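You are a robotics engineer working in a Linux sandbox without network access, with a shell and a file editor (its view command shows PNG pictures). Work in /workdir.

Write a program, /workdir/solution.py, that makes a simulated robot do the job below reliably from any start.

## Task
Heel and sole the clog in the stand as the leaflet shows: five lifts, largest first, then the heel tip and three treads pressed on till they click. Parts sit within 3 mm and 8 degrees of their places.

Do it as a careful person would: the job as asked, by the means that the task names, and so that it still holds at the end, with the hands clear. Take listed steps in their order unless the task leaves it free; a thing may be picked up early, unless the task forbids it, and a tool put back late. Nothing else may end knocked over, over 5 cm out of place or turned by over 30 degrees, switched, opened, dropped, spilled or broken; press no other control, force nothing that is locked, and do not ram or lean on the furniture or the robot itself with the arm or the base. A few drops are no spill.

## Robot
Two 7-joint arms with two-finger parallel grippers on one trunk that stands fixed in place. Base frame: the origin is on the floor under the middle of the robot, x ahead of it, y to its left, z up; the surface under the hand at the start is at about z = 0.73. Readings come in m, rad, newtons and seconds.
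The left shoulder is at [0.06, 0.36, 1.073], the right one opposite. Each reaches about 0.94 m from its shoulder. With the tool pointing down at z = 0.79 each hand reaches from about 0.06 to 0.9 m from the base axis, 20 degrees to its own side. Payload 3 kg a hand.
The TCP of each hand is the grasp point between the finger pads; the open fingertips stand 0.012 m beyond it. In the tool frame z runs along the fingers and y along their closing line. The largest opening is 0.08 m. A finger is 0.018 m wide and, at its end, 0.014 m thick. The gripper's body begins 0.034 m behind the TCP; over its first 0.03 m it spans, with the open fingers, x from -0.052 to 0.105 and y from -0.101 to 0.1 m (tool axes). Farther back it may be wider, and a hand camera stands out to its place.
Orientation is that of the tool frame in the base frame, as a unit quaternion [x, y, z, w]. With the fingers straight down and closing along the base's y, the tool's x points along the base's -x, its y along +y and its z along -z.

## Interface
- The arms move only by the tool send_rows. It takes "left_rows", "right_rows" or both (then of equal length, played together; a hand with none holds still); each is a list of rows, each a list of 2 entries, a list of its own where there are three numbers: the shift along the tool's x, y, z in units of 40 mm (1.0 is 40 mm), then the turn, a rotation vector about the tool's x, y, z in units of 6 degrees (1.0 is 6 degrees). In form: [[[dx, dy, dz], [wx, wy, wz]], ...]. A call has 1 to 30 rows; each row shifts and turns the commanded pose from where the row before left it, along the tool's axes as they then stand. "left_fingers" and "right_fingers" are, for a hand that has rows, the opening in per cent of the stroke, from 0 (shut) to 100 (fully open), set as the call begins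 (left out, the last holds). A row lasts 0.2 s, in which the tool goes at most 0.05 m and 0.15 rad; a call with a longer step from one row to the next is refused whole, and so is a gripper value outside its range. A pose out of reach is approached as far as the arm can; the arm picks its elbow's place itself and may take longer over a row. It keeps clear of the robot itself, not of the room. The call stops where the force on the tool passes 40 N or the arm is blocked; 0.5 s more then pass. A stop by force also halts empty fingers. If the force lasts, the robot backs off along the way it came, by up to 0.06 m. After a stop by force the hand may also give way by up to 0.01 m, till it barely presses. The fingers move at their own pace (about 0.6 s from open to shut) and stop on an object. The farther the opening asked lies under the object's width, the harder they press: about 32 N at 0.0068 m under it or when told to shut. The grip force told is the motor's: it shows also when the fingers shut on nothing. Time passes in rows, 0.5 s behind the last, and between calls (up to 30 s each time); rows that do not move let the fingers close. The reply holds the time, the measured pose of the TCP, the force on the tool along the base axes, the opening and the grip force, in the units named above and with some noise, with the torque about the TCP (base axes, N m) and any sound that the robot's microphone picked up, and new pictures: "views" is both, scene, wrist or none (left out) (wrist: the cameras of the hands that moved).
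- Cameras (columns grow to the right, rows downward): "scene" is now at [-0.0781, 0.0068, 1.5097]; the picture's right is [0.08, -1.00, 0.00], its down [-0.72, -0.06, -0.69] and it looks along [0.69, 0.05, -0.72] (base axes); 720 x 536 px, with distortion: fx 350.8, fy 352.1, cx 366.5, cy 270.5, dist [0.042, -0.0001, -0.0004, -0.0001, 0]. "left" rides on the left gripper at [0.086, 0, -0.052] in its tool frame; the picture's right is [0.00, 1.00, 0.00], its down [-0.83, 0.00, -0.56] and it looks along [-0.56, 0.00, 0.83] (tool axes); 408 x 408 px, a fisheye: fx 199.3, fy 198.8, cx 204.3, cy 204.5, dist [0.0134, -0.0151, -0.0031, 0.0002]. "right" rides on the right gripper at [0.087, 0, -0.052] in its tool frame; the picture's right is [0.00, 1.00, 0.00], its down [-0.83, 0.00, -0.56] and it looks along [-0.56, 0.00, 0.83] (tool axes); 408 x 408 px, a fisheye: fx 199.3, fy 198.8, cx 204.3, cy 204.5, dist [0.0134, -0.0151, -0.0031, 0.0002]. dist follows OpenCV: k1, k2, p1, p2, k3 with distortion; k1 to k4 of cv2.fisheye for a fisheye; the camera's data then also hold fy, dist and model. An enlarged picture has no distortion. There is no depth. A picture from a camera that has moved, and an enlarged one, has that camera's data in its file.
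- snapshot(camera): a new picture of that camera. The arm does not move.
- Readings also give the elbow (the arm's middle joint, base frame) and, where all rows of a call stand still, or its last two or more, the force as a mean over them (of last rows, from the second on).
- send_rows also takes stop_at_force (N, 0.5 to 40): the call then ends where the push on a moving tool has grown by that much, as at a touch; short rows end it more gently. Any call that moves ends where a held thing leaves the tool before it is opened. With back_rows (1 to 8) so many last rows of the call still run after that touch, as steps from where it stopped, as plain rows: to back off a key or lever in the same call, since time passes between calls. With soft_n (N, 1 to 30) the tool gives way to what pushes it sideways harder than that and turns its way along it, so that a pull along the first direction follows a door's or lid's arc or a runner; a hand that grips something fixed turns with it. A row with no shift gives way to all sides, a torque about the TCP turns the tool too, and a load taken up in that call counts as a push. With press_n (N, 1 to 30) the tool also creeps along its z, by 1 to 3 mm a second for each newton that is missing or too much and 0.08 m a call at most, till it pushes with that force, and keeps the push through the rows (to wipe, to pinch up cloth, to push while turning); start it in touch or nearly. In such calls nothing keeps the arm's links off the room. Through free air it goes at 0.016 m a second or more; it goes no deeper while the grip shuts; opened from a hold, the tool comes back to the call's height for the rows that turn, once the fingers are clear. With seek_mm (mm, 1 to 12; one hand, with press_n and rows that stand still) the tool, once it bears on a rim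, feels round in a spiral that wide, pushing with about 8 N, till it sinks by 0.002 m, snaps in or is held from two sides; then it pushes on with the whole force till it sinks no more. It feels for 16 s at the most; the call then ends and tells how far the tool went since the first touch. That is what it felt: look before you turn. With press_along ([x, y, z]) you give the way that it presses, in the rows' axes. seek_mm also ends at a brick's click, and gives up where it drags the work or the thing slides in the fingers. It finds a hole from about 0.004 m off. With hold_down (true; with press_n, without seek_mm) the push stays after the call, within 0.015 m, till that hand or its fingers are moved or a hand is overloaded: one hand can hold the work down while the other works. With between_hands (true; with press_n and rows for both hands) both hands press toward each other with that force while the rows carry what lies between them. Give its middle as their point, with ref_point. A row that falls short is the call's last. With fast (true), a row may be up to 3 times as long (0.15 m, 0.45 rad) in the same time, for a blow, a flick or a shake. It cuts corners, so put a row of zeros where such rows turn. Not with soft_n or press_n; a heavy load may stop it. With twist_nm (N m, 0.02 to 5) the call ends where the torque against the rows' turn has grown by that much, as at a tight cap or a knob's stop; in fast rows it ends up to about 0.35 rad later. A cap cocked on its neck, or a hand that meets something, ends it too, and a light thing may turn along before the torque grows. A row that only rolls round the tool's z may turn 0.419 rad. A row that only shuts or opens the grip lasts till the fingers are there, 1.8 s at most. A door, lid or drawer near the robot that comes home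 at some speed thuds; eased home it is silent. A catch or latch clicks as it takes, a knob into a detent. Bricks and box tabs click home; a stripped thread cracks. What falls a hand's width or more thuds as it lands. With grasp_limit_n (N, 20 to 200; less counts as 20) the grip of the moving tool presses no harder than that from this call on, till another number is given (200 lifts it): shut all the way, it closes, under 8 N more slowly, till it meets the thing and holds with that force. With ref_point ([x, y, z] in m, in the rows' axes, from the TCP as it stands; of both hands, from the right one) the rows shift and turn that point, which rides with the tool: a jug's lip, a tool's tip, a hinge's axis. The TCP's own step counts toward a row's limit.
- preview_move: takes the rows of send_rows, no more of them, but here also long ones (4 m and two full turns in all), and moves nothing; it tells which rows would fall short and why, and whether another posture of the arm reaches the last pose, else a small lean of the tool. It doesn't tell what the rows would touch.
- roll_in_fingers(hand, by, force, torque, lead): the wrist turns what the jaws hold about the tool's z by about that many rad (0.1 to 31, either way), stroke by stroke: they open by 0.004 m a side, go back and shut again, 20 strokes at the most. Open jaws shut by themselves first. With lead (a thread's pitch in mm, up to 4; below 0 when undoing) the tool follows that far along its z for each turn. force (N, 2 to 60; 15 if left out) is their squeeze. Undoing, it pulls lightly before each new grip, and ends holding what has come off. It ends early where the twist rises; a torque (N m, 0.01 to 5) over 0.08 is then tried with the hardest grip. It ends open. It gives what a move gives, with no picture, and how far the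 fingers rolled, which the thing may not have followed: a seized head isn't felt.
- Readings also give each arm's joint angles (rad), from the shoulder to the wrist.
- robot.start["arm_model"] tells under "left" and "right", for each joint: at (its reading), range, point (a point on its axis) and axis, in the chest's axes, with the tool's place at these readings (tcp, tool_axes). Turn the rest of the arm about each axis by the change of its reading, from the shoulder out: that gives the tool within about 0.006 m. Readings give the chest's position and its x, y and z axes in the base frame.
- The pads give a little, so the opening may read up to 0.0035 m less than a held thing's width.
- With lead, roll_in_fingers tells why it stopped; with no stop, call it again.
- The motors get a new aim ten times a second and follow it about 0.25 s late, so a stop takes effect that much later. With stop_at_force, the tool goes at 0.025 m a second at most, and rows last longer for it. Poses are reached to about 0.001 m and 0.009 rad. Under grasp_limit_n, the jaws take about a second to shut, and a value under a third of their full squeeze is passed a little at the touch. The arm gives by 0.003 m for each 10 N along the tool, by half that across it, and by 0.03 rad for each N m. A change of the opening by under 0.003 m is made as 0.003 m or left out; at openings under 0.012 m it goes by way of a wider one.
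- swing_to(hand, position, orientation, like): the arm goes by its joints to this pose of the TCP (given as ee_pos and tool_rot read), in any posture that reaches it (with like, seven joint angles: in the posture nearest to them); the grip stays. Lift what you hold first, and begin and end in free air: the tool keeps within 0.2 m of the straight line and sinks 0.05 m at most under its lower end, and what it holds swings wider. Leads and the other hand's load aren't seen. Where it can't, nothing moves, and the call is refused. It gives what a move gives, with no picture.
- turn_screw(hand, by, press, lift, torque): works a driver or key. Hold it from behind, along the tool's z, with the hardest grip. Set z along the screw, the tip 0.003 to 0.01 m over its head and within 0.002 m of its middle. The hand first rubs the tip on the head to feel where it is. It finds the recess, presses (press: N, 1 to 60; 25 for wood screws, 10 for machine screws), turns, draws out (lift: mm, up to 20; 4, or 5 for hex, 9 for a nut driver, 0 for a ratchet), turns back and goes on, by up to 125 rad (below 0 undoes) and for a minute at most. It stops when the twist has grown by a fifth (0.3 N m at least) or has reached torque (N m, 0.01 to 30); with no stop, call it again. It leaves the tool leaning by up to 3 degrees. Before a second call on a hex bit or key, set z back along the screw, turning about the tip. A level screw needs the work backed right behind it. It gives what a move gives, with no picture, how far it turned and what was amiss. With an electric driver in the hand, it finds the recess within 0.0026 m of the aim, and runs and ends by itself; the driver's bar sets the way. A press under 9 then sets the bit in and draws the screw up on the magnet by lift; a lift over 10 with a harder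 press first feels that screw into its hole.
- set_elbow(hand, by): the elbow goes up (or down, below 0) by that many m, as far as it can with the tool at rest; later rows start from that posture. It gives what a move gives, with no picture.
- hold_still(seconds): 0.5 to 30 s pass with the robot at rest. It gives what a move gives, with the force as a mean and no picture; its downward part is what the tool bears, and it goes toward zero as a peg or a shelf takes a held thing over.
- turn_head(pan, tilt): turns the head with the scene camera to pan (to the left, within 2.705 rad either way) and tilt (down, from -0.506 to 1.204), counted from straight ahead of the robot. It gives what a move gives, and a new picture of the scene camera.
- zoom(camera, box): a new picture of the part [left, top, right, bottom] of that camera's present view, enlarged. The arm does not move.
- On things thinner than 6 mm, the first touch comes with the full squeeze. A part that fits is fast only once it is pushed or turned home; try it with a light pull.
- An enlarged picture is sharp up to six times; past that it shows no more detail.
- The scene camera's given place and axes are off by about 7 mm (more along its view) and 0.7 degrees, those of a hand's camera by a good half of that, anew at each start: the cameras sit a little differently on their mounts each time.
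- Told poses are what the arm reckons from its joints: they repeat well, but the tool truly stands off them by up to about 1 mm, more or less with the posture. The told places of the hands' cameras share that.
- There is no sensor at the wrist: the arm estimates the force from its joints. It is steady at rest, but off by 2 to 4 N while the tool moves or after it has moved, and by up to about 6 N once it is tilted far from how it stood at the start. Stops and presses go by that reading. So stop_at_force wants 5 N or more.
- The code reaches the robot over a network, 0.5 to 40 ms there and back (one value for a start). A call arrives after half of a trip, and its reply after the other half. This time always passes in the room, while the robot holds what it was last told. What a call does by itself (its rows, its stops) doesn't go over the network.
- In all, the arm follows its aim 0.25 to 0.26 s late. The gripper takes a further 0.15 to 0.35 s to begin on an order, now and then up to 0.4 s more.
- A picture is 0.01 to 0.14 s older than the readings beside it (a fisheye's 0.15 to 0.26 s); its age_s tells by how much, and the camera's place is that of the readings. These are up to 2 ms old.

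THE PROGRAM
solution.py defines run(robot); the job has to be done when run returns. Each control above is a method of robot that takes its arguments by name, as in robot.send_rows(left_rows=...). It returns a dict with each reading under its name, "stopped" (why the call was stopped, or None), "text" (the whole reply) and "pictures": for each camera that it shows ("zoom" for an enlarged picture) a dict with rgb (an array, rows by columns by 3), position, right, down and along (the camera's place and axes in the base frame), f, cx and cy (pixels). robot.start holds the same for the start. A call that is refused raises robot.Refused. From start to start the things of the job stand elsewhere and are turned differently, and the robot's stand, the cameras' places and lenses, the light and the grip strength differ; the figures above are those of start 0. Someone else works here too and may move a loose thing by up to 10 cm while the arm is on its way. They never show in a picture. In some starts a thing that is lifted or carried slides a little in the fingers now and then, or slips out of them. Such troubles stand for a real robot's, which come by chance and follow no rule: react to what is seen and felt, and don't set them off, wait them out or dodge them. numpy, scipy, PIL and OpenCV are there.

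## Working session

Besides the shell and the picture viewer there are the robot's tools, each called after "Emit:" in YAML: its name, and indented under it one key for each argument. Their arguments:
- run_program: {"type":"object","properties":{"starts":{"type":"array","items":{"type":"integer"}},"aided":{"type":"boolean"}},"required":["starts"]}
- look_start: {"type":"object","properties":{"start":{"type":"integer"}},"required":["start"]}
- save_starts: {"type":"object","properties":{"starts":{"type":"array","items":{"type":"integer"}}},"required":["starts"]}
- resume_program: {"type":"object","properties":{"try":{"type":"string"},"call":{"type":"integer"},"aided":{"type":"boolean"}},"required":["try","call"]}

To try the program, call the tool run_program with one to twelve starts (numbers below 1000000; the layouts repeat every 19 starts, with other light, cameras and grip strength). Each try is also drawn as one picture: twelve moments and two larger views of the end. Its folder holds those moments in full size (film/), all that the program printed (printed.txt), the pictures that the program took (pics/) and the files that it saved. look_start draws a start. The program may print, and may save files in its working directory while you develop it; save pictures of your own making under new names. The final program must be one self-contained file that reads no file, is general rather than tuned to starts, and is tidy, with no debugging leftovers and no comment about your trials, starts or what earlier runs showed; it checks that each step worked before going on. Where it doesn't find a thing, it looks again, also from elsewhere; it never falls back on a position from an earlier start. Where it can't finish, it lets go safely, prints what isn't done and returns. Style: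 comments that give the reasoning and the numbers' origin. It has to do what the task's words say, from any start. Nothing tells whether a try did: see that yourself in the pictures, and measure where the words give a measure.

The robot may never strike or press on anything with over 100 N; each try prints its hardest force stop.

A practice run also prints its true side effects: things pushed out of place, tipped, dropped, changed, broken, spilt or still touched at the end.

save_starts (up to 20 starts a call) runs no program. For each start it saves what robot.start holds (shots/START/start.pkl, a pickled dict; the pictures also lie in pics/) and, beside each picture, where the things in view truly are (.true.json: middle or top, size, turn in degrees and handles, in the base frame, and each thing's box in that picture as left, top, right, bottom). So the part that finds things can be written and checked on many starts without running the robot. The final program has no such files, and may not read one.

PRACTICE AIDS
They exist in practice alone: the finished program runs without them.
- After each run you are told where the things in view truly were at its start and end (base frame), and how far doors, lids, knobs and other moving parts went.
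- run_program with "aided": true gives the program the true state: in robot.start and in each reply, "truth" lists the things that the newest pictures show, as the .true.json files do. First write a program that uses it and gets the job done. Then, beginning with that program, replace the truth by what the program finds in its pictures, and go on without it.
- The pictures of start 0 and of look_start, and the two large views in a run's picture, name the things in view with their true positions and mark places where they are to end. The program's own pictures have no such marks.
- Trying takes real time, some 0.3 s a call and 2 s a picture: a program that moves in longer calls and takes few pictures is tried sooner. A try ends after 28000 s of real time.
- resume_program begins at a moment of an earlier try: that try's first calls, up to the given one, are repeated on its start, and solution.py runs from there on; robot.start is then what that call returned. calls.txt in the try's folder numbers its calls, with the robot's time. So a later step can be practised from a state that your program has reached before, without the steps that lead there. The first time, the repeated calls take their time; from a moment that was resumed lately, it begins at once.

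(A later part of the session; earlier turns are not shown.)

```bash
cd /workdir && ls && wc -l src/*.py dev/*.py && cat src/f_job.py
```

```text
__pycache__
dev
pics
runs
shots
solution.py
src
start0
   123 src/a_geometry.py
   275 src/b_shapes.py
   315 src/c_vision.py
   143 src/d_arm.py
   288 src/e_bench.py
   401 src/f_job.py
    62 dev/base.py
    14 dev/e1.py
    19 dev/e2.py
    30 dev/e3.py
    46 dev/e4.py
    32 dev/e5.py
    32 dev/e6.py
    21 dev/e7.py
    51 dev/e8.py
    21 dev/e9.py
    23 dev/g1.py
    21 dev/g2.py
    12 dev/g3.py
    38 dev/g4.py
    27 dev/g5.py
    27 dev/g6.py
    31 dev/g7.py
    12 dev/g8.py
    78 dev/geo.py
   105 dev/lib.py
    12 dev/log.py
    13 dev/mont.py
    44 dev/rec.py
    20 dev/t1.py
    27 dev/t10.py
    20 dev/t11.py
    10 dev/t12.py
    20 dev/t13.py
    26 dev/t2.py
     7 dev/t3.py
    22 dev/t4.py
    16 dev/t5.py
    22 dev/t6.py
    26 dev/t7.py
    11 dev/t8.py
    30 dev/t9.py
  2573 total


# ---------------------------------------------------------------------------------------------
# The job
# ---------------------------------------------------------------------------------------------

TRAVEL_Z = TABLE_Z + 160            # a carried part then clears the finished heel by 40 mm
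TIP_GAP = 2.0                       # the fingertips stay this far above a part's underside
RELEASE = 8.0                       # the fingers open by this much to let go
EMPTY = 15.0                        # jaws that shut to less hold nothing: no part is under 26 mm
OBLIQUE, DETOUR = 15, 30            # costs of a grip that isn't square, and of having to grip anew


def raised(matrix, by):
    return pose(z=by) @ matrix


@functools.cache
def grips(part):
    """Ways to take a part: (cost, the tool's pose in the part's frame, the width between the jaws).

    Only square grips will do to mount it. Where there is no room for one, any grip that friction
    holds will do to bring it into the open."""
    ways = [(2 * index, hand_down(x, 0, 0, yaw)) for index, (x, yaw) in enumerate(part.grips)]
    ways += [(OBLIQUE + abs(aside), hand_down(*part.centroid, yaw) @ pose(x=aside))
             for yaw in range(0, 360, 5) for aside in (0, -5, 5, -10, 10)]
    result = []
    for cost, frame in ways:
        rim, outward = apply(inverse(frame), part.rim), part.outward @ frame[:3, :3]
        between = np.flatnonzero(abs(rim[:, 0]) < 9)
        touched = between[[rim[between, 1].argmin(), rim[between, 1].argmax()]]
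        # Where the edge of a pad bears on a slanting side, it tends to squeeze the part out.
        slant = np.max(np.degrees(np.arcsin(abs(outward[touched, 0]))) * (abs(rim[touched, 0]) > 7.4))
        if slant < 22:
            width = np.ptp(rim[abs(rim[:, 0]) < 11, 1])
            for lean in (0, 10, -10, 20, -20, 30, 40, 50):
                lowest = FINGER_TIP * np.cos(np.radians(lean)) + 9 * np.sin(np.radians(abs(lean)))
                grip = raised(frame @ pose(y=rim[touched, 1].mean(), about_y=lean), lowest + TIP_GAP)
                result.append((cost + slant / 2 * (cost >= OBLIQUE) + 0.6 * abs(lean), cost < OBLIQUE, grip, width))
    return result


def is_square(part, grip):
    return any(abs(wrap(yaw_of(grip) - yaw)) < 6 and np.hypot(grip[0, 3] - x, grip[1, 3]) < 8 for x, yaw in part.grips)


def beside(tool):
    """The pose from which the camera sees, past the held part, the posts that it is to go on."""
    return at_height(pose(*-45 * unit(tool[:3, 0] * [1, 1, 0])) @ tool, TRAVEL_Z)


class Cobbler:
    """Works through the job with one arm at a time."""

    def __init__(self, robot):
        self.robot = robot
        self.arms = [Arm(robot, "left"), Arm(robot, "right")]
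        self.arm = self.arms[0]                 # the one at work; the other is parked
        self.bench = Bench()
        self.grip = None                        # the tool's pose in the frame of the part it holds
        self.lost_at = None                     # where a part slipped out, till it is looked for

    # -- getting about -------------------------------------------------------------------------

    def go(self, *poses):
        if not self.arm.move(*poses):
            raise Trouble(self.arm.reading["stopped"])

    def rise(self):
        if self.arm.aim[2, 3] < TRAVEL_Z - 2:
            self.go(at_height(self.arm.aim, TRAVEL_Z))

    def travel(self, goal):
        """Rise and cross over to a pose, drawing back from the leaflet if the hand must turn near it."""
        self.rise()
        arm, relief = self.arm, self.bench.clog is not None and self.bench.relief()
        for back in (pose(x=-distance) for distance in (0, 80, 160)):
            route = [back @ arm.aim] + arm.turning_path(back @ arm.aim, back @ goal) + [goal]
            if not relief or all(relief.clash(tool, STROKE) == 0 for tool in route[1:-2]):
                break
        self.go(*route)

    def park(self):
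        """Draw the hand back in front of its shoulder, out of the other's way and of the head's view."""
        self.travel(hand_down(380, 480 * self.arm.outward, TABLE_Z + 270, 180))

    def use(self, arm):
        if arm is not self.arm:
            self.park()
            self.arm = arm

    def overlook(self, place, z=TRAVEL_Z, heading=None):
        """Bring a hand camera as nearly over a place as can be."""
        relief, options = self.bench.relief(), []
        for arm, yaw, back, lean in itertools.product(self.arms, range(0, 360, 30), (80, 40, 0), (0, 20)):
            tool = hand_down(*place[:2], z, yaw) @ pose(x=-back, about_y=lean)
            turn = arm.twist(tool) - arm.twist(arm.aim) if heading is None else 5 * wrap(yaw - heading)
            cost = abs(turn) / 10 - back / 2 + lean + arm.stretch(tool) / 8 + 15 * (arm is not self.arm)
            if arm.reaches(tool):
                options.append((cost, arm, tool))
        for _, arm, tool in sorted(options, key=lambda option: option[0]):
            if relief.clash(tool, STROKE, roomy=True) == 0:
                self.use(arm)
                return self.travel(tool)
        raise Trouble("no hand gets over that place")

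    # -- looking -------------------------------------------------------------------------------

    def find_mat(self):
        for pan, tilt in ((0.0, 0.8), (0.5, 0.8), (-0.5, 0.8), (0.0, 0.5), (0.0, 1.1)):
            mat = find_mat(View(self.robot.turn_head(pan=pan, tilt=tilt)["pictures"]["scene"]))
            if mat is not None:
                return mat
        raise Trouble("the mat is not to be seen")

    def tour(self, arm, shift):
        """Views of an arm's half of the mat: an overview, two from the front, two from behind the clog."""
        self.use(arm)
        views = []
        for x, y, z, yaw in ((-60, 60, 1040, 180), (-150, 130, 950, 180), (-150, 360, 950, 180),
                             (-10, 360, 950, 0), (-10, 110, 950, 0)):
            tool = self.bench.mat @ hand_down(x + shift, arm.outward * (y + shift), z - self.bench.mat[2, 3], yaw)
            while arm.stretch(tool) > 695:
                tool = pose(*5 * unit((arm.shoulder - tool[:3, 3]) * [1, 1, 0])) @ tool
            if arm.reaches(tool):
                self.travel(tool)
                views.append(arm.look())
        find_pads(arm, views)
        return views

    def survey(self, shift=0.0):
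        """Calibrate both hand cameras and find everything afresh."""
        bench = self.bench
        if bench.mat is None:
            bench.mat = self.find_mat()
        right, left = (self.tour(arm, shift) for arm in self.arms[::-1])
        if bench.clog is None:
            if not (bench.find_clog(self.arms[0], left) or bench.find_clog(self.arms[1], right)):
                bench.mat = bench.clog = None
                raise Trouble("the clog is not to be seen")
        for arm, views in ((self.arms[1], right), (self.arms[0], left)):
            bench.clog, _ = calibrate(arm, views, bench.clog, bench.stacked())
        bench.chart(left[:1] + right[:1], left + right)

    def look_round(self, place):
        """Look at the bench round a place from three sides."""
        views = []
        for heading in (180, 300, 60):
            self.overlook(place, TRAVEL_Z + 70, heading)
            views.append(self.arm.look())
            self.bench.note_bare(views[-1])
        self.bench.find_parts(views, place, 190)

    def inspect(self, part):
        """See from close by what lies where this part is thought to. True if it is the part."""
        bench = self.bench
        near = bench.loose[part]
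        self.overlook(near[:3, 3])
        view = self.arm.look_at(apply(near, box((-38, 38), (-38, 38), (5,))), 0)
        fits = bench.identify([view], near, 12)
        found = max(fits, key=lambda candidate: fits[candidate][1])
        DBG('inspect',part.name,{p.name:round(f[1],2) for p,f in fits.items() if f[1]>.25},fits[found][0],view,found)
        bench.forget(near)
        if fits[found][1] > SEEN:
            bench.confirm(found, fits[found][0])
        return found is part and fits[found][1] > SEEN

    def locate(self, part):
        """Find a part: where it was seen, then round the place where it was last, then everywhere."""
        bench = self.bench
        last = self.lost_at if self.lost_at is not None else bench.loose[part][:3, 3] if part in bench.loose else None
        searches = [] if self.lost_at is not None else [lambda: None]
        if last is not None:
            searches.append(lambda: self.look_round(last))
        self.lost_at = None
        for search in searches + [self.survey]:
            search()
            while part in bench.loose:
                if self.inspect(part):
                    return
        raise Trouble("it is not to be seen")

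    def find_posts(self, part):
        """Measure anew where the clog is, as this arm sees it in this posture, round a part's posts."""
        bench, arm = self.bench, self.arm
        window = box(part.seat[0, 3] + np.array([-32, 32]), (-36, 36), (part.seat[2, 3], PIN_TOP))
        view = arm.look_at(apply(bench.clog, window), 0)
        blockers = bench.stacked() + [(part.solid, view.tool @ inverse(self.grip), 2.0)]
        clog, score = fit(CLOG, bench.clog, [view], (2, 2, 0.4, 0.1, 0.1, 0.5), blockers)
        DBG('posts',part.name,(difference(bench.clog,clog).round(2),round(score,2)),clog,view,CLOG)
        if score < SEEN:
            raise Trouble("the clog is not where it was")
        bench.clog = clog

    def measure_grip(self, part):
        """See how the part really sits in the fingers."""
        arm = self.arm
        if arm.opening < EMPTY:
            raise Trouble("it is not in the fingers")
        view = arm.look_at(apply(arm.tool @ inverse(self.grip), part.solid.corners), 7)
        guess = view.tool @ inverse(self.grip)
        best = fit_part(part, guess, [view], HELD)
        # It may have turned as the jaws shut, slid, or swung about their closing line.
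        for swing in (0, 12, -12, 25, -25, 40, -40):
            frame = view.tool @ pose(z=6, about_y=swing) @ pose(z=-6) @ inverse(self.grip)
            hit = search(view, [part], frame, 10, range(-48, 49, 3), 1.0)[0][2]
            best = max(best, fit_part(part, hit, [view], HELD), key=lambda result: result[1])
            if best[1] > 0.65:
                break
        DBG('grip',part.name,(difference(guess,best[0]).round(2),round(best[1],2),round(arm.opening,1)),best[0],view,part)
        if best[1] < 0.4:
            raise Trouble("it is not clear how it sits in the fingers")
        self.grip = inverse(best[0]) @ view.tool

    # -- picking up and setting down -----------------------------------------------------------

    def seating(self, arm, part, grip, width, relief):
        """The tool's pose for letting go of a part on the clog; None if this grip won't do."""
        tool = self.bench.clog @ part.seat @ grip
        if tilt_of(tool) > 14 or not is_square(part, grip) or not (arm.reaches(tool) and arm.reaches(beside(tool))):
            return None
        # The palm meets the pins before the first lifts are down. They slide the rest of the way.
        rise = relief.clash(tool, width + RELEASE)
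        return raised(tool, rise) if rise <= (PIN_TOP - THICK - part.seat[2, 3] if part.holes else 1.0) else None

    def plans(self, part, where):
        """The grasps that have room, best first: (cost, arm, grip, opening, shift along the jaws).

        With the jaws wider, the hand can stand to one side; they then draw the part to their middle."""
        relief = self.bench.relief(without=part)
        untried = sorted(((cost + abs(aside) / 2 + 12 * (not roomy) + DETOUR * (not square), square, grip, width, aside, roomy)
                          for cost, square, grip, width in grips(part)
                          for aside in (0, -8, 8, -16, 16) for roomy in (True, False)), key=lambda way: way[0])
        found = []
        for cost, square, grip, width, aside, roomy in untried:
            # The cost of a way can only grow when it is tried, so no later one beats these.
            found.sort(key=lambda plan: plan[0])
            while found and found[0][0] <= cost:
                yield found.pop(0)
            tool, opening = where @ grip @ pose(y=aside), width + 2 * abs(aside) + (11 if roomy else 7)
            if opening > STROKE or not (arms := [arm for arm in self.arms if arm.reaches(tool)]):
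                continue
            # Half the part's thickness must stay between the pads.
            if (rise := relief.clash(tool, opening, roomy, width)) <= THICK / 2 - TIP_GAP:
                grip = inverse(where) @ raised(where @ grip, rise)
                for arm in arms:
                    detour = square and self.seating(arm, part, grip, width, relief) is None
                    found.append((cost + 3 * rise + DETOUR * detour + 3 * (arm is not self.arm)
                                  + max(0, arm.stretch(tool) - 670) / 4, arm, grip, opening, aside))
        yield from sorted(found, key=lambda plan: plan[0])

    def pick(self, part):
        bench = self.bench
        self.locate(part)
        where = bench.loose[part]
        for _, arm, grip, opening, aside in itertools.islice(self.plans(part, where), 30):
            stance = grip @ pose(y=aside)
            if arm.previews_well(at_height(where @ stance, TRAVEL_Z), where @ stance):
                break
        else:
            self.look_round(where[:3, 3])
            raise Trouble("there is no room for the hand round it")
        DBG('plan',part.name,(arm.side,'cost',round(_),'yaw',round(yaw_of(grip)),'tilt',round(tilt_of(grip)),round(opening),aside,grip[:3,3].round(1)))
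        self.use(arm)
        arm.grip(opening)
        self.travel(at_height(where @ stance, TRAVEL_Z))
        if not arm.feel(raised(where @ stance, 22), 5.0):
            raise Trouble("the hand met something on its way down")
        # A last look, for someone may have moved it meanwhile.
        view = arm.look_at(apply(where, part.solid.corners))
        seen, score = fit_part(part, where, [view], (3, 3, 0.7, 1.5, 1.5, 5), bench.blockers())
        DBG('last',part.name,(difference(where,seen).round(2),round(score,2)),seen,view,part)
        if score < 0.4 or apart(where, seen)[0] > 5:
            raise Trouble("it has moved")
        tool = pose(*(seen - where)[:3, 3]) @ where @ pose(yaw=difference(where, seen)[5]) @ stance
        if not (arm.feel(raised(tool, 14), 4.0) and arm.feel(tool, 2.0)) and arm.tool[2, 3] > tool[2, 3] + 3:
            raise Trouble("the fingers met something beside it")
        arm.grip(0)
        if arm.opening < EMPTY:
            raise Trouble("the fingers shut on nothing")
        self.grip = inverse(seen) @ arm.tool @ pose(y=-aside)
        SQ(part,self.grip,arm)
        bench.forget(where)
        self.go(raised(arm.aim, 20))
        self.rise()
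        self.measure_grip(part)

    def let_go(self):
        self.arm.grip(self.arm.opening + RELEASE + 2)
        self.grip = None
        self.rise()

    def set_down(self, part):
        """Lay the held part flat in an open place, where it can be taken with a square grip."""
        arm, relief = self.arm, self.bench.relief()
        heading = yaw_of(arm.tool @ inverse(self.grip))
        for place, turn in itertools.product(self.bench.free_places(), (0, 45, -45, 90, -90)):
            where = pose(*place, yaw=heading + turn)
            tool = where @ self.grip
            if arm.reaches(tool) and (rise := relief.clash(tool, arm.opening + RELEASE)) < 15 \
                    and next(self.plans(part, where), [DETOUR])[0] < DETOUR:
                break
        else:
            raise Trouble("there is no free place to lay it")
        DBG('setdown',part.name,(place,turn,rise))
        self.travel(at_height(tool, TRAVEL_Z))
        if arm.feel(raised(tool, rise + 12), 5.0):
            arm.feel(raised(tool, rise), 1.5)
        if arm.opening < EMPTY:
            raise Trouble("it is not in the fingers")
        self.bench.confirm(part, where)
        self.let_go()

    # -- mounting ------------------------------------------------------------------------------

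    def mount(self, part):
        """Put the held part on its posts and let go. False if its grip does not allow that."""
        arm, bench, relief = self.arm, self.bench, self.bench.relief()
        over = (PIN_TOP if part in HEEL_PARTS else STUD_TOP) - part.seat[2, 3]

        def lifted(by):
            return raised(bench.clog @ part.seat @ self.grip, by)

        def goal():
            return self.seating(arm, part, self.grip, arm.opening, relief)

        if goal() is None:
            return False
        self.travel(beside(lifted(0)))
        self.measure_grip(part)
        self.find_posts(part)
        if goal() is None:
            return False
        self.go(at_height(lifted(0), TRAVEL_Z), lifted(over + 8))
        self.measure_grip(part)
        if goal() is None:
            return False
        self.go(lifted(over + 2.5))
        arm.settle(lifted(over + 2.5))
        arm.clicked = False
        if part.holes:
            end = goal()
            arm.feel(lifted(over - 6), 1.2) and arm.feel(raised(end, 0.5), 3.0)
        else:
            arm.feel(lifted(-1), 1.0)
            DBG('touch',part.name,(difference(lifted(0),arm.tool).round(2),arm.clicked))
            for force in (18, 28):
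                if not arm.clicked:
                    arm.press(force)
        DBG('down',part.name,(difference(lifted(0),arm.tool).round(2),arm.clicked,arm.reading[arm.side+'_ft_force']))
        if arm.tool[2, 3] > lifted(over - 3)[2, 3] and not arm.clicked:
            raise Trouble("it sits on top of its posts")
        self.let_go()
        return True

    def check_seat(self, part):
        """How far the part is from its place on the clog, as a look from the side shows."""
        seat = self.bench.clog @ part.seat
        view = self.arm.look_at(apply(seat, part.solid.corners), 12)
        fits = [fit_part(part, raised(seat, z), [view], (0.7, 0.7, 3, 2, 2, 3)) for z in (0, 4, 8)]
        where, score = max(fits, key=lambda result: result[1])
        DBG('seat',part.name,(difference(seat,where).round(2),[round(f[1],2) for f in fits]),where,view,part)

    def recover(self):
        """After a mishap: keep what is still held, or else open the hand, and get clear."""
        if self.grip is None or self.arm.opening < EMPTY:
            if self.grip is not None:
                self.lost_at = self.arm.tool[:3, 3]
                DBG('LOST','',self.lost_at.round())
            self.grip = None
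            self.arm.grip(max(self.arm.opening, 30))
        self.rise()

    def fit_on(self, part):
        for attempt in range(6):
            try:
                if self.grip is None:
                    self.pick(part)
                if self.mount(part):
                    self.check_seat(part)
                    self.bench.mounted.append(part)
                    return
                self.set_down(part)
            except Trouble as trouble:
                print(f"{part.name}: {trouble}")
                self.recover()
                if 'not to be seen' in str(trouble): break
        raise Trouble(f"the {part.name} could not be put on")


def run(robot):
    cobbler = Cobbler(robot)
    try:
        cobbler.park()
        cobbler.arm = cobbler.arms[1]
        cobbler.park()
        for part in PARTS:
            cobbler.fit_on(part)
        cobbler.park()
    except Trouble as trouble:
        print("Not done:", trouble)
```

```bash
cd /workdir && cat src/a_geometry.py src/b_shapes.py
```

```text
"""Heel and sole a clog: five lifts over the two heel pins, then heel tip and treads pressed home.

Lengths are in mm and angles in degrees; metres appear only in the calls to the robot.

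The holes clear the pins by 0.4 mm, while a hand camera is mounted several mm off. So each hand
camera is first calibrated against its own finger pads and the clog. Every thing is then located
by fitting the contour of its measured shape to the edges in a picture, and a held part and its
place on the clog are measured by the same camera just before they are joined.
"""
import copy
import functools
import itertools

import cv2
import numpy as np
from numpy.lib.stride_tricks import sliding_window_view
from scipy.optimize import linear_sum_assignment
from scipy.spatial import ConvexHull
from scipy.spatial.transform import Rotation

UP = np.array([0.0, 0.0, 1.0])
inverse = np.linalg.inv


class Trouble(Exception):
    """A step did not work."""


# ---------------------------------------------------------------------------------------------
# Poses (4 x 4 matrices) and convex solids
# ---------------------------------------------------------------------------------------------

def pose(x=0.0, y=0.0, z=0.0, about_x=0.0, about_y=0.0, yaw=0.0):
    """A shift and a turn; the three angles are a rotation vector."""
    matrix = np.eye(4)
    matrix[:3, :3] = cv2.Rodrigues(np.radians([about_x, about_y, yaw], dtype=float))[0]
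    matrix[:3, 3] = x, y, z
    return matrix


def difference(start, end):
    """The six numbers for which start @ pose(*numbers) is end."""
    step = inverse(start) @ end
    return np.r_[step[:3, 3], Rotation.from_matrix(step[:3, :3]).as_rotvec(degrees=True)]


def apart(first, second):
    """Distance and angle between two poses."""
    step = difference(first, second)
    return np.linalg.norm(step[:3]), np.linalg.norm(step[3:])


def apply(matrix, points):
    return np.asarray(points, float) @ matrix[:3, :3].T + matrix[:3, 3]


def unit(vectors):
    return vectors / (np.linalg.norm(vectors, axis=-1, keepdims=True) + 1e-12)


def wrap(angle):
    return (angle + 180.0) % 360.0 - 180.0


def yaw_of(matrix):
    """Heading of a pose, taken from its y axis, which a leaning hand keeps level."""
    forward = np.cross(matrix[:3, 1], UP) * np.sign(matrix[2, 2])
    return np.degrees(np.arctan2(forward[1], forward[0]))


def tilt_of(matrix):
    return np.degrees(np.arccos(min(1.0, abs(matrix[2, 2]))))


def at_height(matrix, z):
    return pose(z=z - matrix[2, 3]) @ matrix


def hand_down(x, y, z, yaw, lean=0.0):
    """A tool pose with the fingers down and the camera toward yaw; lean lifts the camera."""
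    return pose(x, y, z, yaw=yaw) @ pose(about_x=180) @ pose(about_y=lean)


def box(xs, ys, zs):
    return np.array(list(itertools.product(xs, ys, zs)), float)


class Solid:
    """The convex hull of some points."""

    def __init__(self, corners):
        hull = ConvexHull(corners)
        self.corners = hull.points[hull.vertices]
        self.planes = np.unique(hull.equations.round(4), axis=0)

    def hides(self, eye, points, margin):
        """Which points lie in or behind the solid, grown by margin, as seen from eye."""
        at_eye = self.planes[:, :3] @ eye + self.planes[:, 3] - margin
        at_end = points @ self.planes[:, :3].T + self.planes[:, 3] - margin
        fall = at_eye - at_end
        crossing = at_eye / np.where(abs(fall) < 1e-9, 1e-9, fall)
        enter = np.where(fall > -1e-9, crossing, 0.0).max(axis=1)
        leave = np.where(fall > -1e-9, 1.0, crossing).min(axis=1)
        return np.maximum(enter, 0.0) < np.minimum(leave, 1.0)

    def top(self, where, places):
        """Height of the solid, set at where, over some places (x, y); 0 beside it."""
        planes = self.planes @ inverse(where)
        rising = np.where(abs(planes[:, 2]) < 1e-4, 1e-4, planes[:, 2])
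        heights = -(places @ planes[:, :2].T + planes[:, 3]) / rising
        top = heights[:, rising > 0].min(axis=1)
        return np.where(top >= heights[:, rising < 0].max(axis=1), top, 0.0)


def hidden(eye, points, blockers):
    """Which points are hidden from eye by any of the blockers: (solid, its pose, margin)."""
    result = np.zeros(len(points), bool)
    for solid, where, margin in blockers:
        back = inverse(where)
        result |= solid.hides(apply(back, eye), apply(back, points), margin)
    return result


# ---------------------------------------------------------------------------------------------
# The kit and the hand, as measured in enlarged pictures. A shape's contour(eye) gives points
# and tangents, in the shape's own frame, along which an eye sees edges.
# ---------------------------------------------------------------------------------------------

TABLE_Z = 730.0                     # given, roughly; the height of the clog then corrects it
MAT_THICK = 6.0
THICK = 10.0                        # of every part
SEAT_Z, SOLE_Z = 40.0, 90.0         # heel seat and forepart over the mat
PIN_TOP, STUD_TOP = 96.0, 95.0
PINS_X = (-96.0, -78.0)             # the clog's x runs from its middle toward the toe
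HEEL_X = -89.0                      # centre of the round back of every lift
STUDS = ((28.0, 13.0), (62.0, 17.0), (96.0, 8.0))       # x and half spacing of each pair
RIB_Z = 9.8                         # half way up the ribs of a tread
HOLE_RADIUS, PIN_RADIUS, PIN_END_RADIUS = 2.87, 2.46, 1.29

FINGER_TIP = 12.0                   # given: the fingertips stand this far beyond the TCP
PALM = 34.0                         # given: the gripper's body begins this far behind it
STROKE = 80.0


def circle(centre, radius, degrees):
    """Points and tangents of a level arc."""
    out = np.c_[np.cos(np.radians(degrees)), np.sin(np.radians(degrees)), np.zeros(len(degrees))]
    return np.asarray(centre) + radius * out, np.cross(UP, out)


def segment(start, end, count):
    start, end = np.asarray(start, float), np.asarray(end, float)
    return np.linspace(start, end, count), np.tile(unit(end - start), (count, 1))


def join(pieces):
    return tuple(np.concatenate(column) for column in zip(*pieces))


def rounded_outline(arcs, spacing=1.6):
    """Points and tangents round a chain of arcs (x, y, radius, from, to) joined by straights."""
    curves = []
    for x, y, radius, start, end in arcs:
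        count = max(2, int(np.radians(end - start) * radius / spacing) + 1)
        curves.append(circle((x, y, 0), radius, np.linspace(start, end, count)))
    pieces = []
    for curve, following in zip(curves, curves[1:] + curves[:1]):
        start, end = curve[0][-1], following[0][0]
        points, tangents = segment(start, end, int(np.linalg.norm(end - start) / spacing) + 1)
        pieces += [curve, (points[1:-1], tangents[1:-1])]
    return join(pieces)


def grazing_normal(points, tangents, eye):
    """The outward surface normal at which the line of sight just grazes an edge."""
    normal = unit(np.cross(tangents, eye - points))
    return normal * np.sign(np.sum(normal * np.cross(tangents, UP), axis=1))[:, None]


class Part:
    """A flat part. Its frame lies on its underside, with x toward the toe once it is mounted."""

    def __init__(self, name, arcs, height, bevel, seat, grips, holes=(), ribs=()):
        self.name, self.height, self.bevel = name, height, bevel
        self.holes = holes                      # x of the holes that go right through
        self.ribs = ribs                        # x and half length of the ribs on its top
        self.seat = seat                        # its pose on the clog
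        self.grips = grips                      # (x of the TCP, yaw of the hand) for mounting it
        self.rim, self.tangents = rounded_outline(arcs)
        self.outward = np.cross(self.tangents, UP)
        self.middle = (self.rim.min(axis=0) + self.rim.max(axis=0)) / 2
        moments = cv2.moments(self.rim[:, :2].astype(np.float32))
        self.centroid = np.array([moments["m10"] / moments["m00"], 0.0, 0.0])
        self.radius = np.linalg.norm(self.rim, axis=1).max()
        self.plane_z = height
        self.solid = Solid(np.r_[self.rim[::2], self.rim[::2] + height * UP])

    def squeezed(self, along, by):
        """The part as it is when the jaws shorten it along some direction."""
        part, depth = copy.copy(self), (self.rim - self.middle) @ along
        part.rim = self.rim - np.outer(depth, along) * by / np.ptp(depth)
        return part

    def contour(self, eye, enlarged=False):
        # The silhouette runs along the foot of the sides that face the eye, along the top of
        # the others, and straight up where the two meet.
        facing = np.sum((eye - self.rim) * self.outward, axis=1) > 0
        core = self.rim - self.bevel * self.outward
        core[:, 2] = np.where(facing, self.bevel, self.height - self.bevel)
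        pieces = [(core + self.bevel * grazing_normal(core, self.tangents, eye), self.tangents)]
        for index in np.flatnonzero(facing != np.roll(facing, 1)):
            sight = unit((eye - self.rim[index]) * [1, 1, 0])
            side = np.cross(sight, UP)
            side *= np.sign(side @ self.outward[index])
            foot = self.rim[np.argmax(self.rim @ side)] if abs(side @ self.outward[index]) > 0.9 \
                else self.rim[index]
            slant = np.linalg.norm((eye - foot)[:2]) / np.linalg.norm(eye - foot)
            if slant > 0.4:
                pieces.append(segment(foot + 2.5 * UP, foot + (self.height - 2.5) * UP, 4))
        for x in self.holes:
            pieces.append(circle((x, 0, self.height), HOLE_RADIUS, np.arange(0, 360, 30)))
        for (x, half), side in itertools.product(self.ribs if enlarged else (), (-1, 1)):
            pieces.append(segment((x + 1.7 * side, 3 - half, RIB_Z), (x + 1.7 * side, half - 3, RIB_Z), 4))
            pieces.append(segment((x - 0.7, side * half, RIB_Z), (x + 0.7, side * half, RIB_Z), 2))
        return join(pieces)


def heel_part(name, layer):
    """Lifts and tip are D-shaped, share their flat front and lose 2 mm of radius per layer."""
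    radius, front, bevel = 28.95 - 2 * layer, 25.9, 0.6
    arcs = [(0, 0, radius, 90, 270), (front - bevel, bevel - radius, bevel, 270, 360),
            (front - bevel, radius - bevel, bevel, 0, 90)]
    holes = [x - HEEL_X for x in PINS_X] if layer < 5 else []
    # Across, the 18 mm pads just lie on the straight sides; lengthwise they take both ends.
    grips = [(8.0, 0), (8.0, 180), ((front - radius) / 2, 90), ((front - radius) / 2, 270)]
    seat = pose(HEEL_X, 0, SEAT_Z + layer * THICK)
    return Part(name, arcs, 9.95, bevel, seat, grips, holes=holes)


def tread(name, x, rear_width, front_width, yaws):
    """Treads are trapezoids, 30 mm long, with round corners and their sockets half way along."""
    corner = 3.0
    slope = np.arctan2(rear_width - front_width, 60.0)
    inner_x = 15.0 - corner
    middle = (rear_width + front_width) / 4 - corner / np.cos(slope)
    rear, front, angle = middle + inner_x * np.tan(slope), middle - inner_x * np.tan(slope), np.degrees(slope)
    arcs = [(inner_x, front, corner, 0, 90 - angle), (-inner_x, rear, corner, 90 - angle, 180),
            (-inner_x, -rear, corner, 180, 270 + angle), (inner_x, -front, corner, 270 + angle, 360)]
    ribs = [(at, (rear_width + front_width) / 4 - at * np.tan(slope) - 4) for at in np.linspace(-10, 10, 4)]
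    return Part(name, arcs, 9.5, 0.85, pose(x, 0, SOLE_Z), [(0.0, yaw) for yaw in yaws], ribs=ribs)


HEEL_PARTS = [heel_part(name, layer) for layer, name in enumerate(
    ["largest lift", "large lift", "medium lift", "small lift", "smallest lift", "heel tip"])]
# The leaflet puts the treads on in one step. The two that taper strongly are held by their
# parallel ends, so they go first, while there is still room for a finger between them.
TREADS = [tread("toe plate", STUDS[2][0], 49.9, 28.0, (90, 270)),
          tread("ball tread", STUDS[0][0], 46.0, 58.1, (90, 270)),
          tread("front tread", STUDS[1][0], 58.0, 52.0, (0, 180))]
PARTS = HEEL_PARTS + TREADS


class Clog:
    """The clog as it lies in its stand. Its frame is on the mat, under its middle."""

    # x, half width and height of the upturned face; a 2 mm chamfer runs along its sides.
    STATIONS = np.array([
        (-120, 6.7, 40), (-112.3, 18.8, 40), (-102, 26, 40), (-88, 29.1, 40), (-61, 28.1, 40),
        (-45.2, 27.1, 45.8), (-27.2, 28.1, 61.7), (-3, 33.4, 86.1), (11.8, 36.1, 90),
        (44.3, 39, 90), (74.1, 36.3, 90), (97.7, 28.2, 90), (112, 18, 90), (120, 6.1, 90)], float)
    plane_z = (SEAT_Z + SOLE_Z) / 2
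    radius = 125.0

    def __init__(self):
        corners = np.r_[self.STATIONS * [1, -1, 1], self.STATIONS[::-1]]
        pieces = []
        for start, end in zip(corners, np.roll(corners, -1, axis=0)):
            count = max(3, int(np.linalg.norm(end - start) / 3.5))
            points, tangents = segment(start, end, count + 2)
            pieces.append((points[1:-1], tangents[1:-1]))
        self.rim, self.tangents = join(pieces)
        self.shoulder = self.rim + 2.0 * (np.sign(self.rim) * [0, 1, 0] - UP)
        self.outward = unit(np.cross(self.tangents, UP))
        self.posts = [(x, 0.0, SEAT_Z, PIN_TOP) for x in PINS_X]
        self.posts += [(x, side * y, SOLE_Z, STUD_TOP) for x, y in STUDS for side in (-1, 1)]
        self.pins = [Solid(box((x - 2.5, x + 2.5), (y - 2.5, y + 2.5), (foot, top))) for x, y, foot, top in self.posts]
        self.body = [self.slab(self.STATIONS[first:last]) for first, last in ((0, 5), (4, 7), (6, 9), (8, 14))]
        # The stand: foot plate, heel rest with its stops, toe rest with its stops; then the strap.
        self.stand = [Solid(box(xs, (-half, half), zs)) for xs, half, zs in (
            ((-135, 135), 45, (0, 10)), ((-122, -73), 35, (0, 35)), ((-128, -121), 15, (0, 38)),
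            ((84, 120), 36, (0, 68)), ((84, 93), 39, (0, 76)), ((120, 127), 15, (0, 88)), ((14, 76), 42, (30, 74)))]

    @staticmethod
    def slab(stations):
        top = np.r_[stations, stations * [1, -1, 1]]
        return Solid(np.r_[top, top - 18 * UP])

    def contour(self, eye, enlarged=False):
        # The sides that face the eye end among straps and stops, so only the others are used.
        far = np.sum(unit(eye - self.rim) * self.outward, axis=1) < 0.03
        normal = grazing_normal(self.rim, self.tangents, eye)
        outer = np.sum((self.shoulder - self.rim) * normal, axis=1) > 0
        pieces = [(np.where(outer[:, None], self.shoulder, self.rim)[far], self.tangents[far])]
        for x, y, foot, top in self.posts:
            pieces.append(circle((x, y, top), PIN_END_RADIUS, np.arange(0, 360, 45)))
            side = PIN_RADIUS * unit(np.cross(eye - [x, y, 0], UP))
            count = 14 if foot == SEAT_Z else 2
            for flank in (side, -side):
                pieces.append(segment(flank + [x, y, foot + 1], flank + [x, y, top - 2.5], count))
        points, tangents = join(pieces)
        seen = ~hidden(eye, points, [(solid, np.eye(4), -0.7) for solid in self.body[2:]])
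        return points[seen], tangents[seen]


class FinishedClog:
    """The sample that stands on the mat: the same clog, right way up."""

    plane_z, radius = 55.0, 125.0

    def __init__(self, clog):
        def footbed(face):
            x, y, z = face.T
            return np.c_[x, y + 2 * np.sign(y), SOLE_Z + THICK - z + np.interp(x, (-55, -10, 110), (15.7, 22, 24))]

        off_strap = abs(clog.rim[:, 0] - 45) > 33
        self.rim, self.tangents = footbed(clog.rim[off_strap]), clog.tangents[off_strap] * [1, 1, -1]
        arch = np.array([(42, 0), (42, 45), (30, 72), (14, 83), (0, 86)])     # the strap, at its rear
        self.body = [Solid([(x, side * y, z * share) for x, share in ((13, 1), (77, 0.82))
                            for y, z in arch for side in (-1, 1)])]
        for stations in (clog.STATIONS[:7], clog.STATIONS[6:9], clog.STATIONS[10:]):
            top = footbed(np.r_[stations, stations * [1, -1, 1]])
            self.body.append(Solid(np.r_[top, top * [1, 1, 0]]))

    def contour(self, eye, enlarged=False):
        far = np.sum(unit(eye - self.rim) * np.cross(self.tangents, UP), axis=1) < 0.2
        far &= ~hidden(eye, self.rim, [(self.body[0], np.eye(4), -3)])
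        return self.rim[far], self.tangents[far]


class Mat:
    """The work mat. Its frame is in the middle of its top, with x across it."""

    half = np.array([130.0, 360.0])

    def __init__(self):
        corners = np.array([(1, -1, 0), (1, 1, 0), (-1, 1, 0), (-1, -1, 0)]) * np.r_[self.half, 0]
        self.rim, self.tangents = join([segment(start, end, int(np.linalg.norm(end - start) / 8))
                                        for start, end in zip(corners, np.roll(corners, -1, axis=0))])

    def contour(self, eye, enlarged=False):
        facing = np.sum((eye - self.rim) * np.cross(self.tangents, UP), axis=1) > 0
        return self.rim - MAT_THICK * np.outer(facing, UP), self.tangents

    def beyond(self, where, points):
        """How far points lie outside the mat; below 0 on it."""
        return (abs(apply(inverse(where), points)[:, :2]) - self.half).max(axis=1)


CLOG, MAT = Clog(), Mat()
SAMPLE = FinishedClog(CLOG)


def pad_edges(opening):
    """Straight edges of the black pads and their white backing, in the tool frame."""
    edges = [((7, 1.5, 11.42), (7, 7.5, 11.42)), ((-9, 1.5, -5.12), (-9, 6.5, -5.12)),
             ((9, 9.4, 8), (9, 9.4, -4)), ((9, 14.35, 8), (9, 14.35, -4)),
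             ((7, 8.5, -5.12), (-7, 8.5, -5.12))]
    shift = np.array([0, opening / 2, 0])
    return join([segment((start + shift) * [1, side, 1], (end + shift) * [1, side, 1], 6)
                 for start, end in edges for side in (-1, 1)])


PAD = Solid(box((-9, 9), (0, 14.5), (-5.5, FINGER_TIP)))
FINGER = Solid(np.r_[box((-9, 9), (8, 16), (-5,)), box((-11, 11), (14, 27), (-22, -PALM))])
HAND_BODY = Solid(box((-20, 20), (-101, 101), (-PALM, -100)))


def filled(xs, ys, zs, spacing):
    """Points all through a box."""
    return box(*(np.linspace(*ends, int(abs(ends[1] - ends[0]) / step) + 2) for ends, step in zip((xs, ys, zs), spacing)))


FINGER_POINTS = np.r_[filled((-9, 9), (0, 14.5), (FINGER_TIP, -5), (3, 3, 10)),
                      filled((-11, 11), (5, 27), (-14, -PALM), (4, 4, 12))]
HAND_POINTS = np.r_[filled((-19, 19), (-101, 101), (-PALM, -50), (7, 7, 25)),       # the gripper's body
                    filled((-26, 26), (-103, 103), (-75, -130), (14, 9, 30)),       # widening to the wrist
                    filled((-53, -28), (-17, 17), (-44, -84), (7, 7, 25)),          # a box on its back
                    filled((72, 108), (-14, 14), (-48, -80), (7, 7, 25)),           # the camera
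                    filled((28, 72), (-8, 8), (-68, -90), (7, 9, 25)),              # and its bracket
                    filled((-48, 48), (-48, 48), (-105, -260), (16, 16, 50))]       # the wrist


def hand_blockers(tool, opening):
    """What hides things from the hand's own camera."""
    jaws = [tool @ pose(yaw=yaw) @ pose(y=opening / 2) for yaw in (0, 180)]
    return [(solid, jaw, 0.8) for jaw in jaws for solid in (PAD, FINGER)] + [(HAND_BODY, tool, 1.0)]
```

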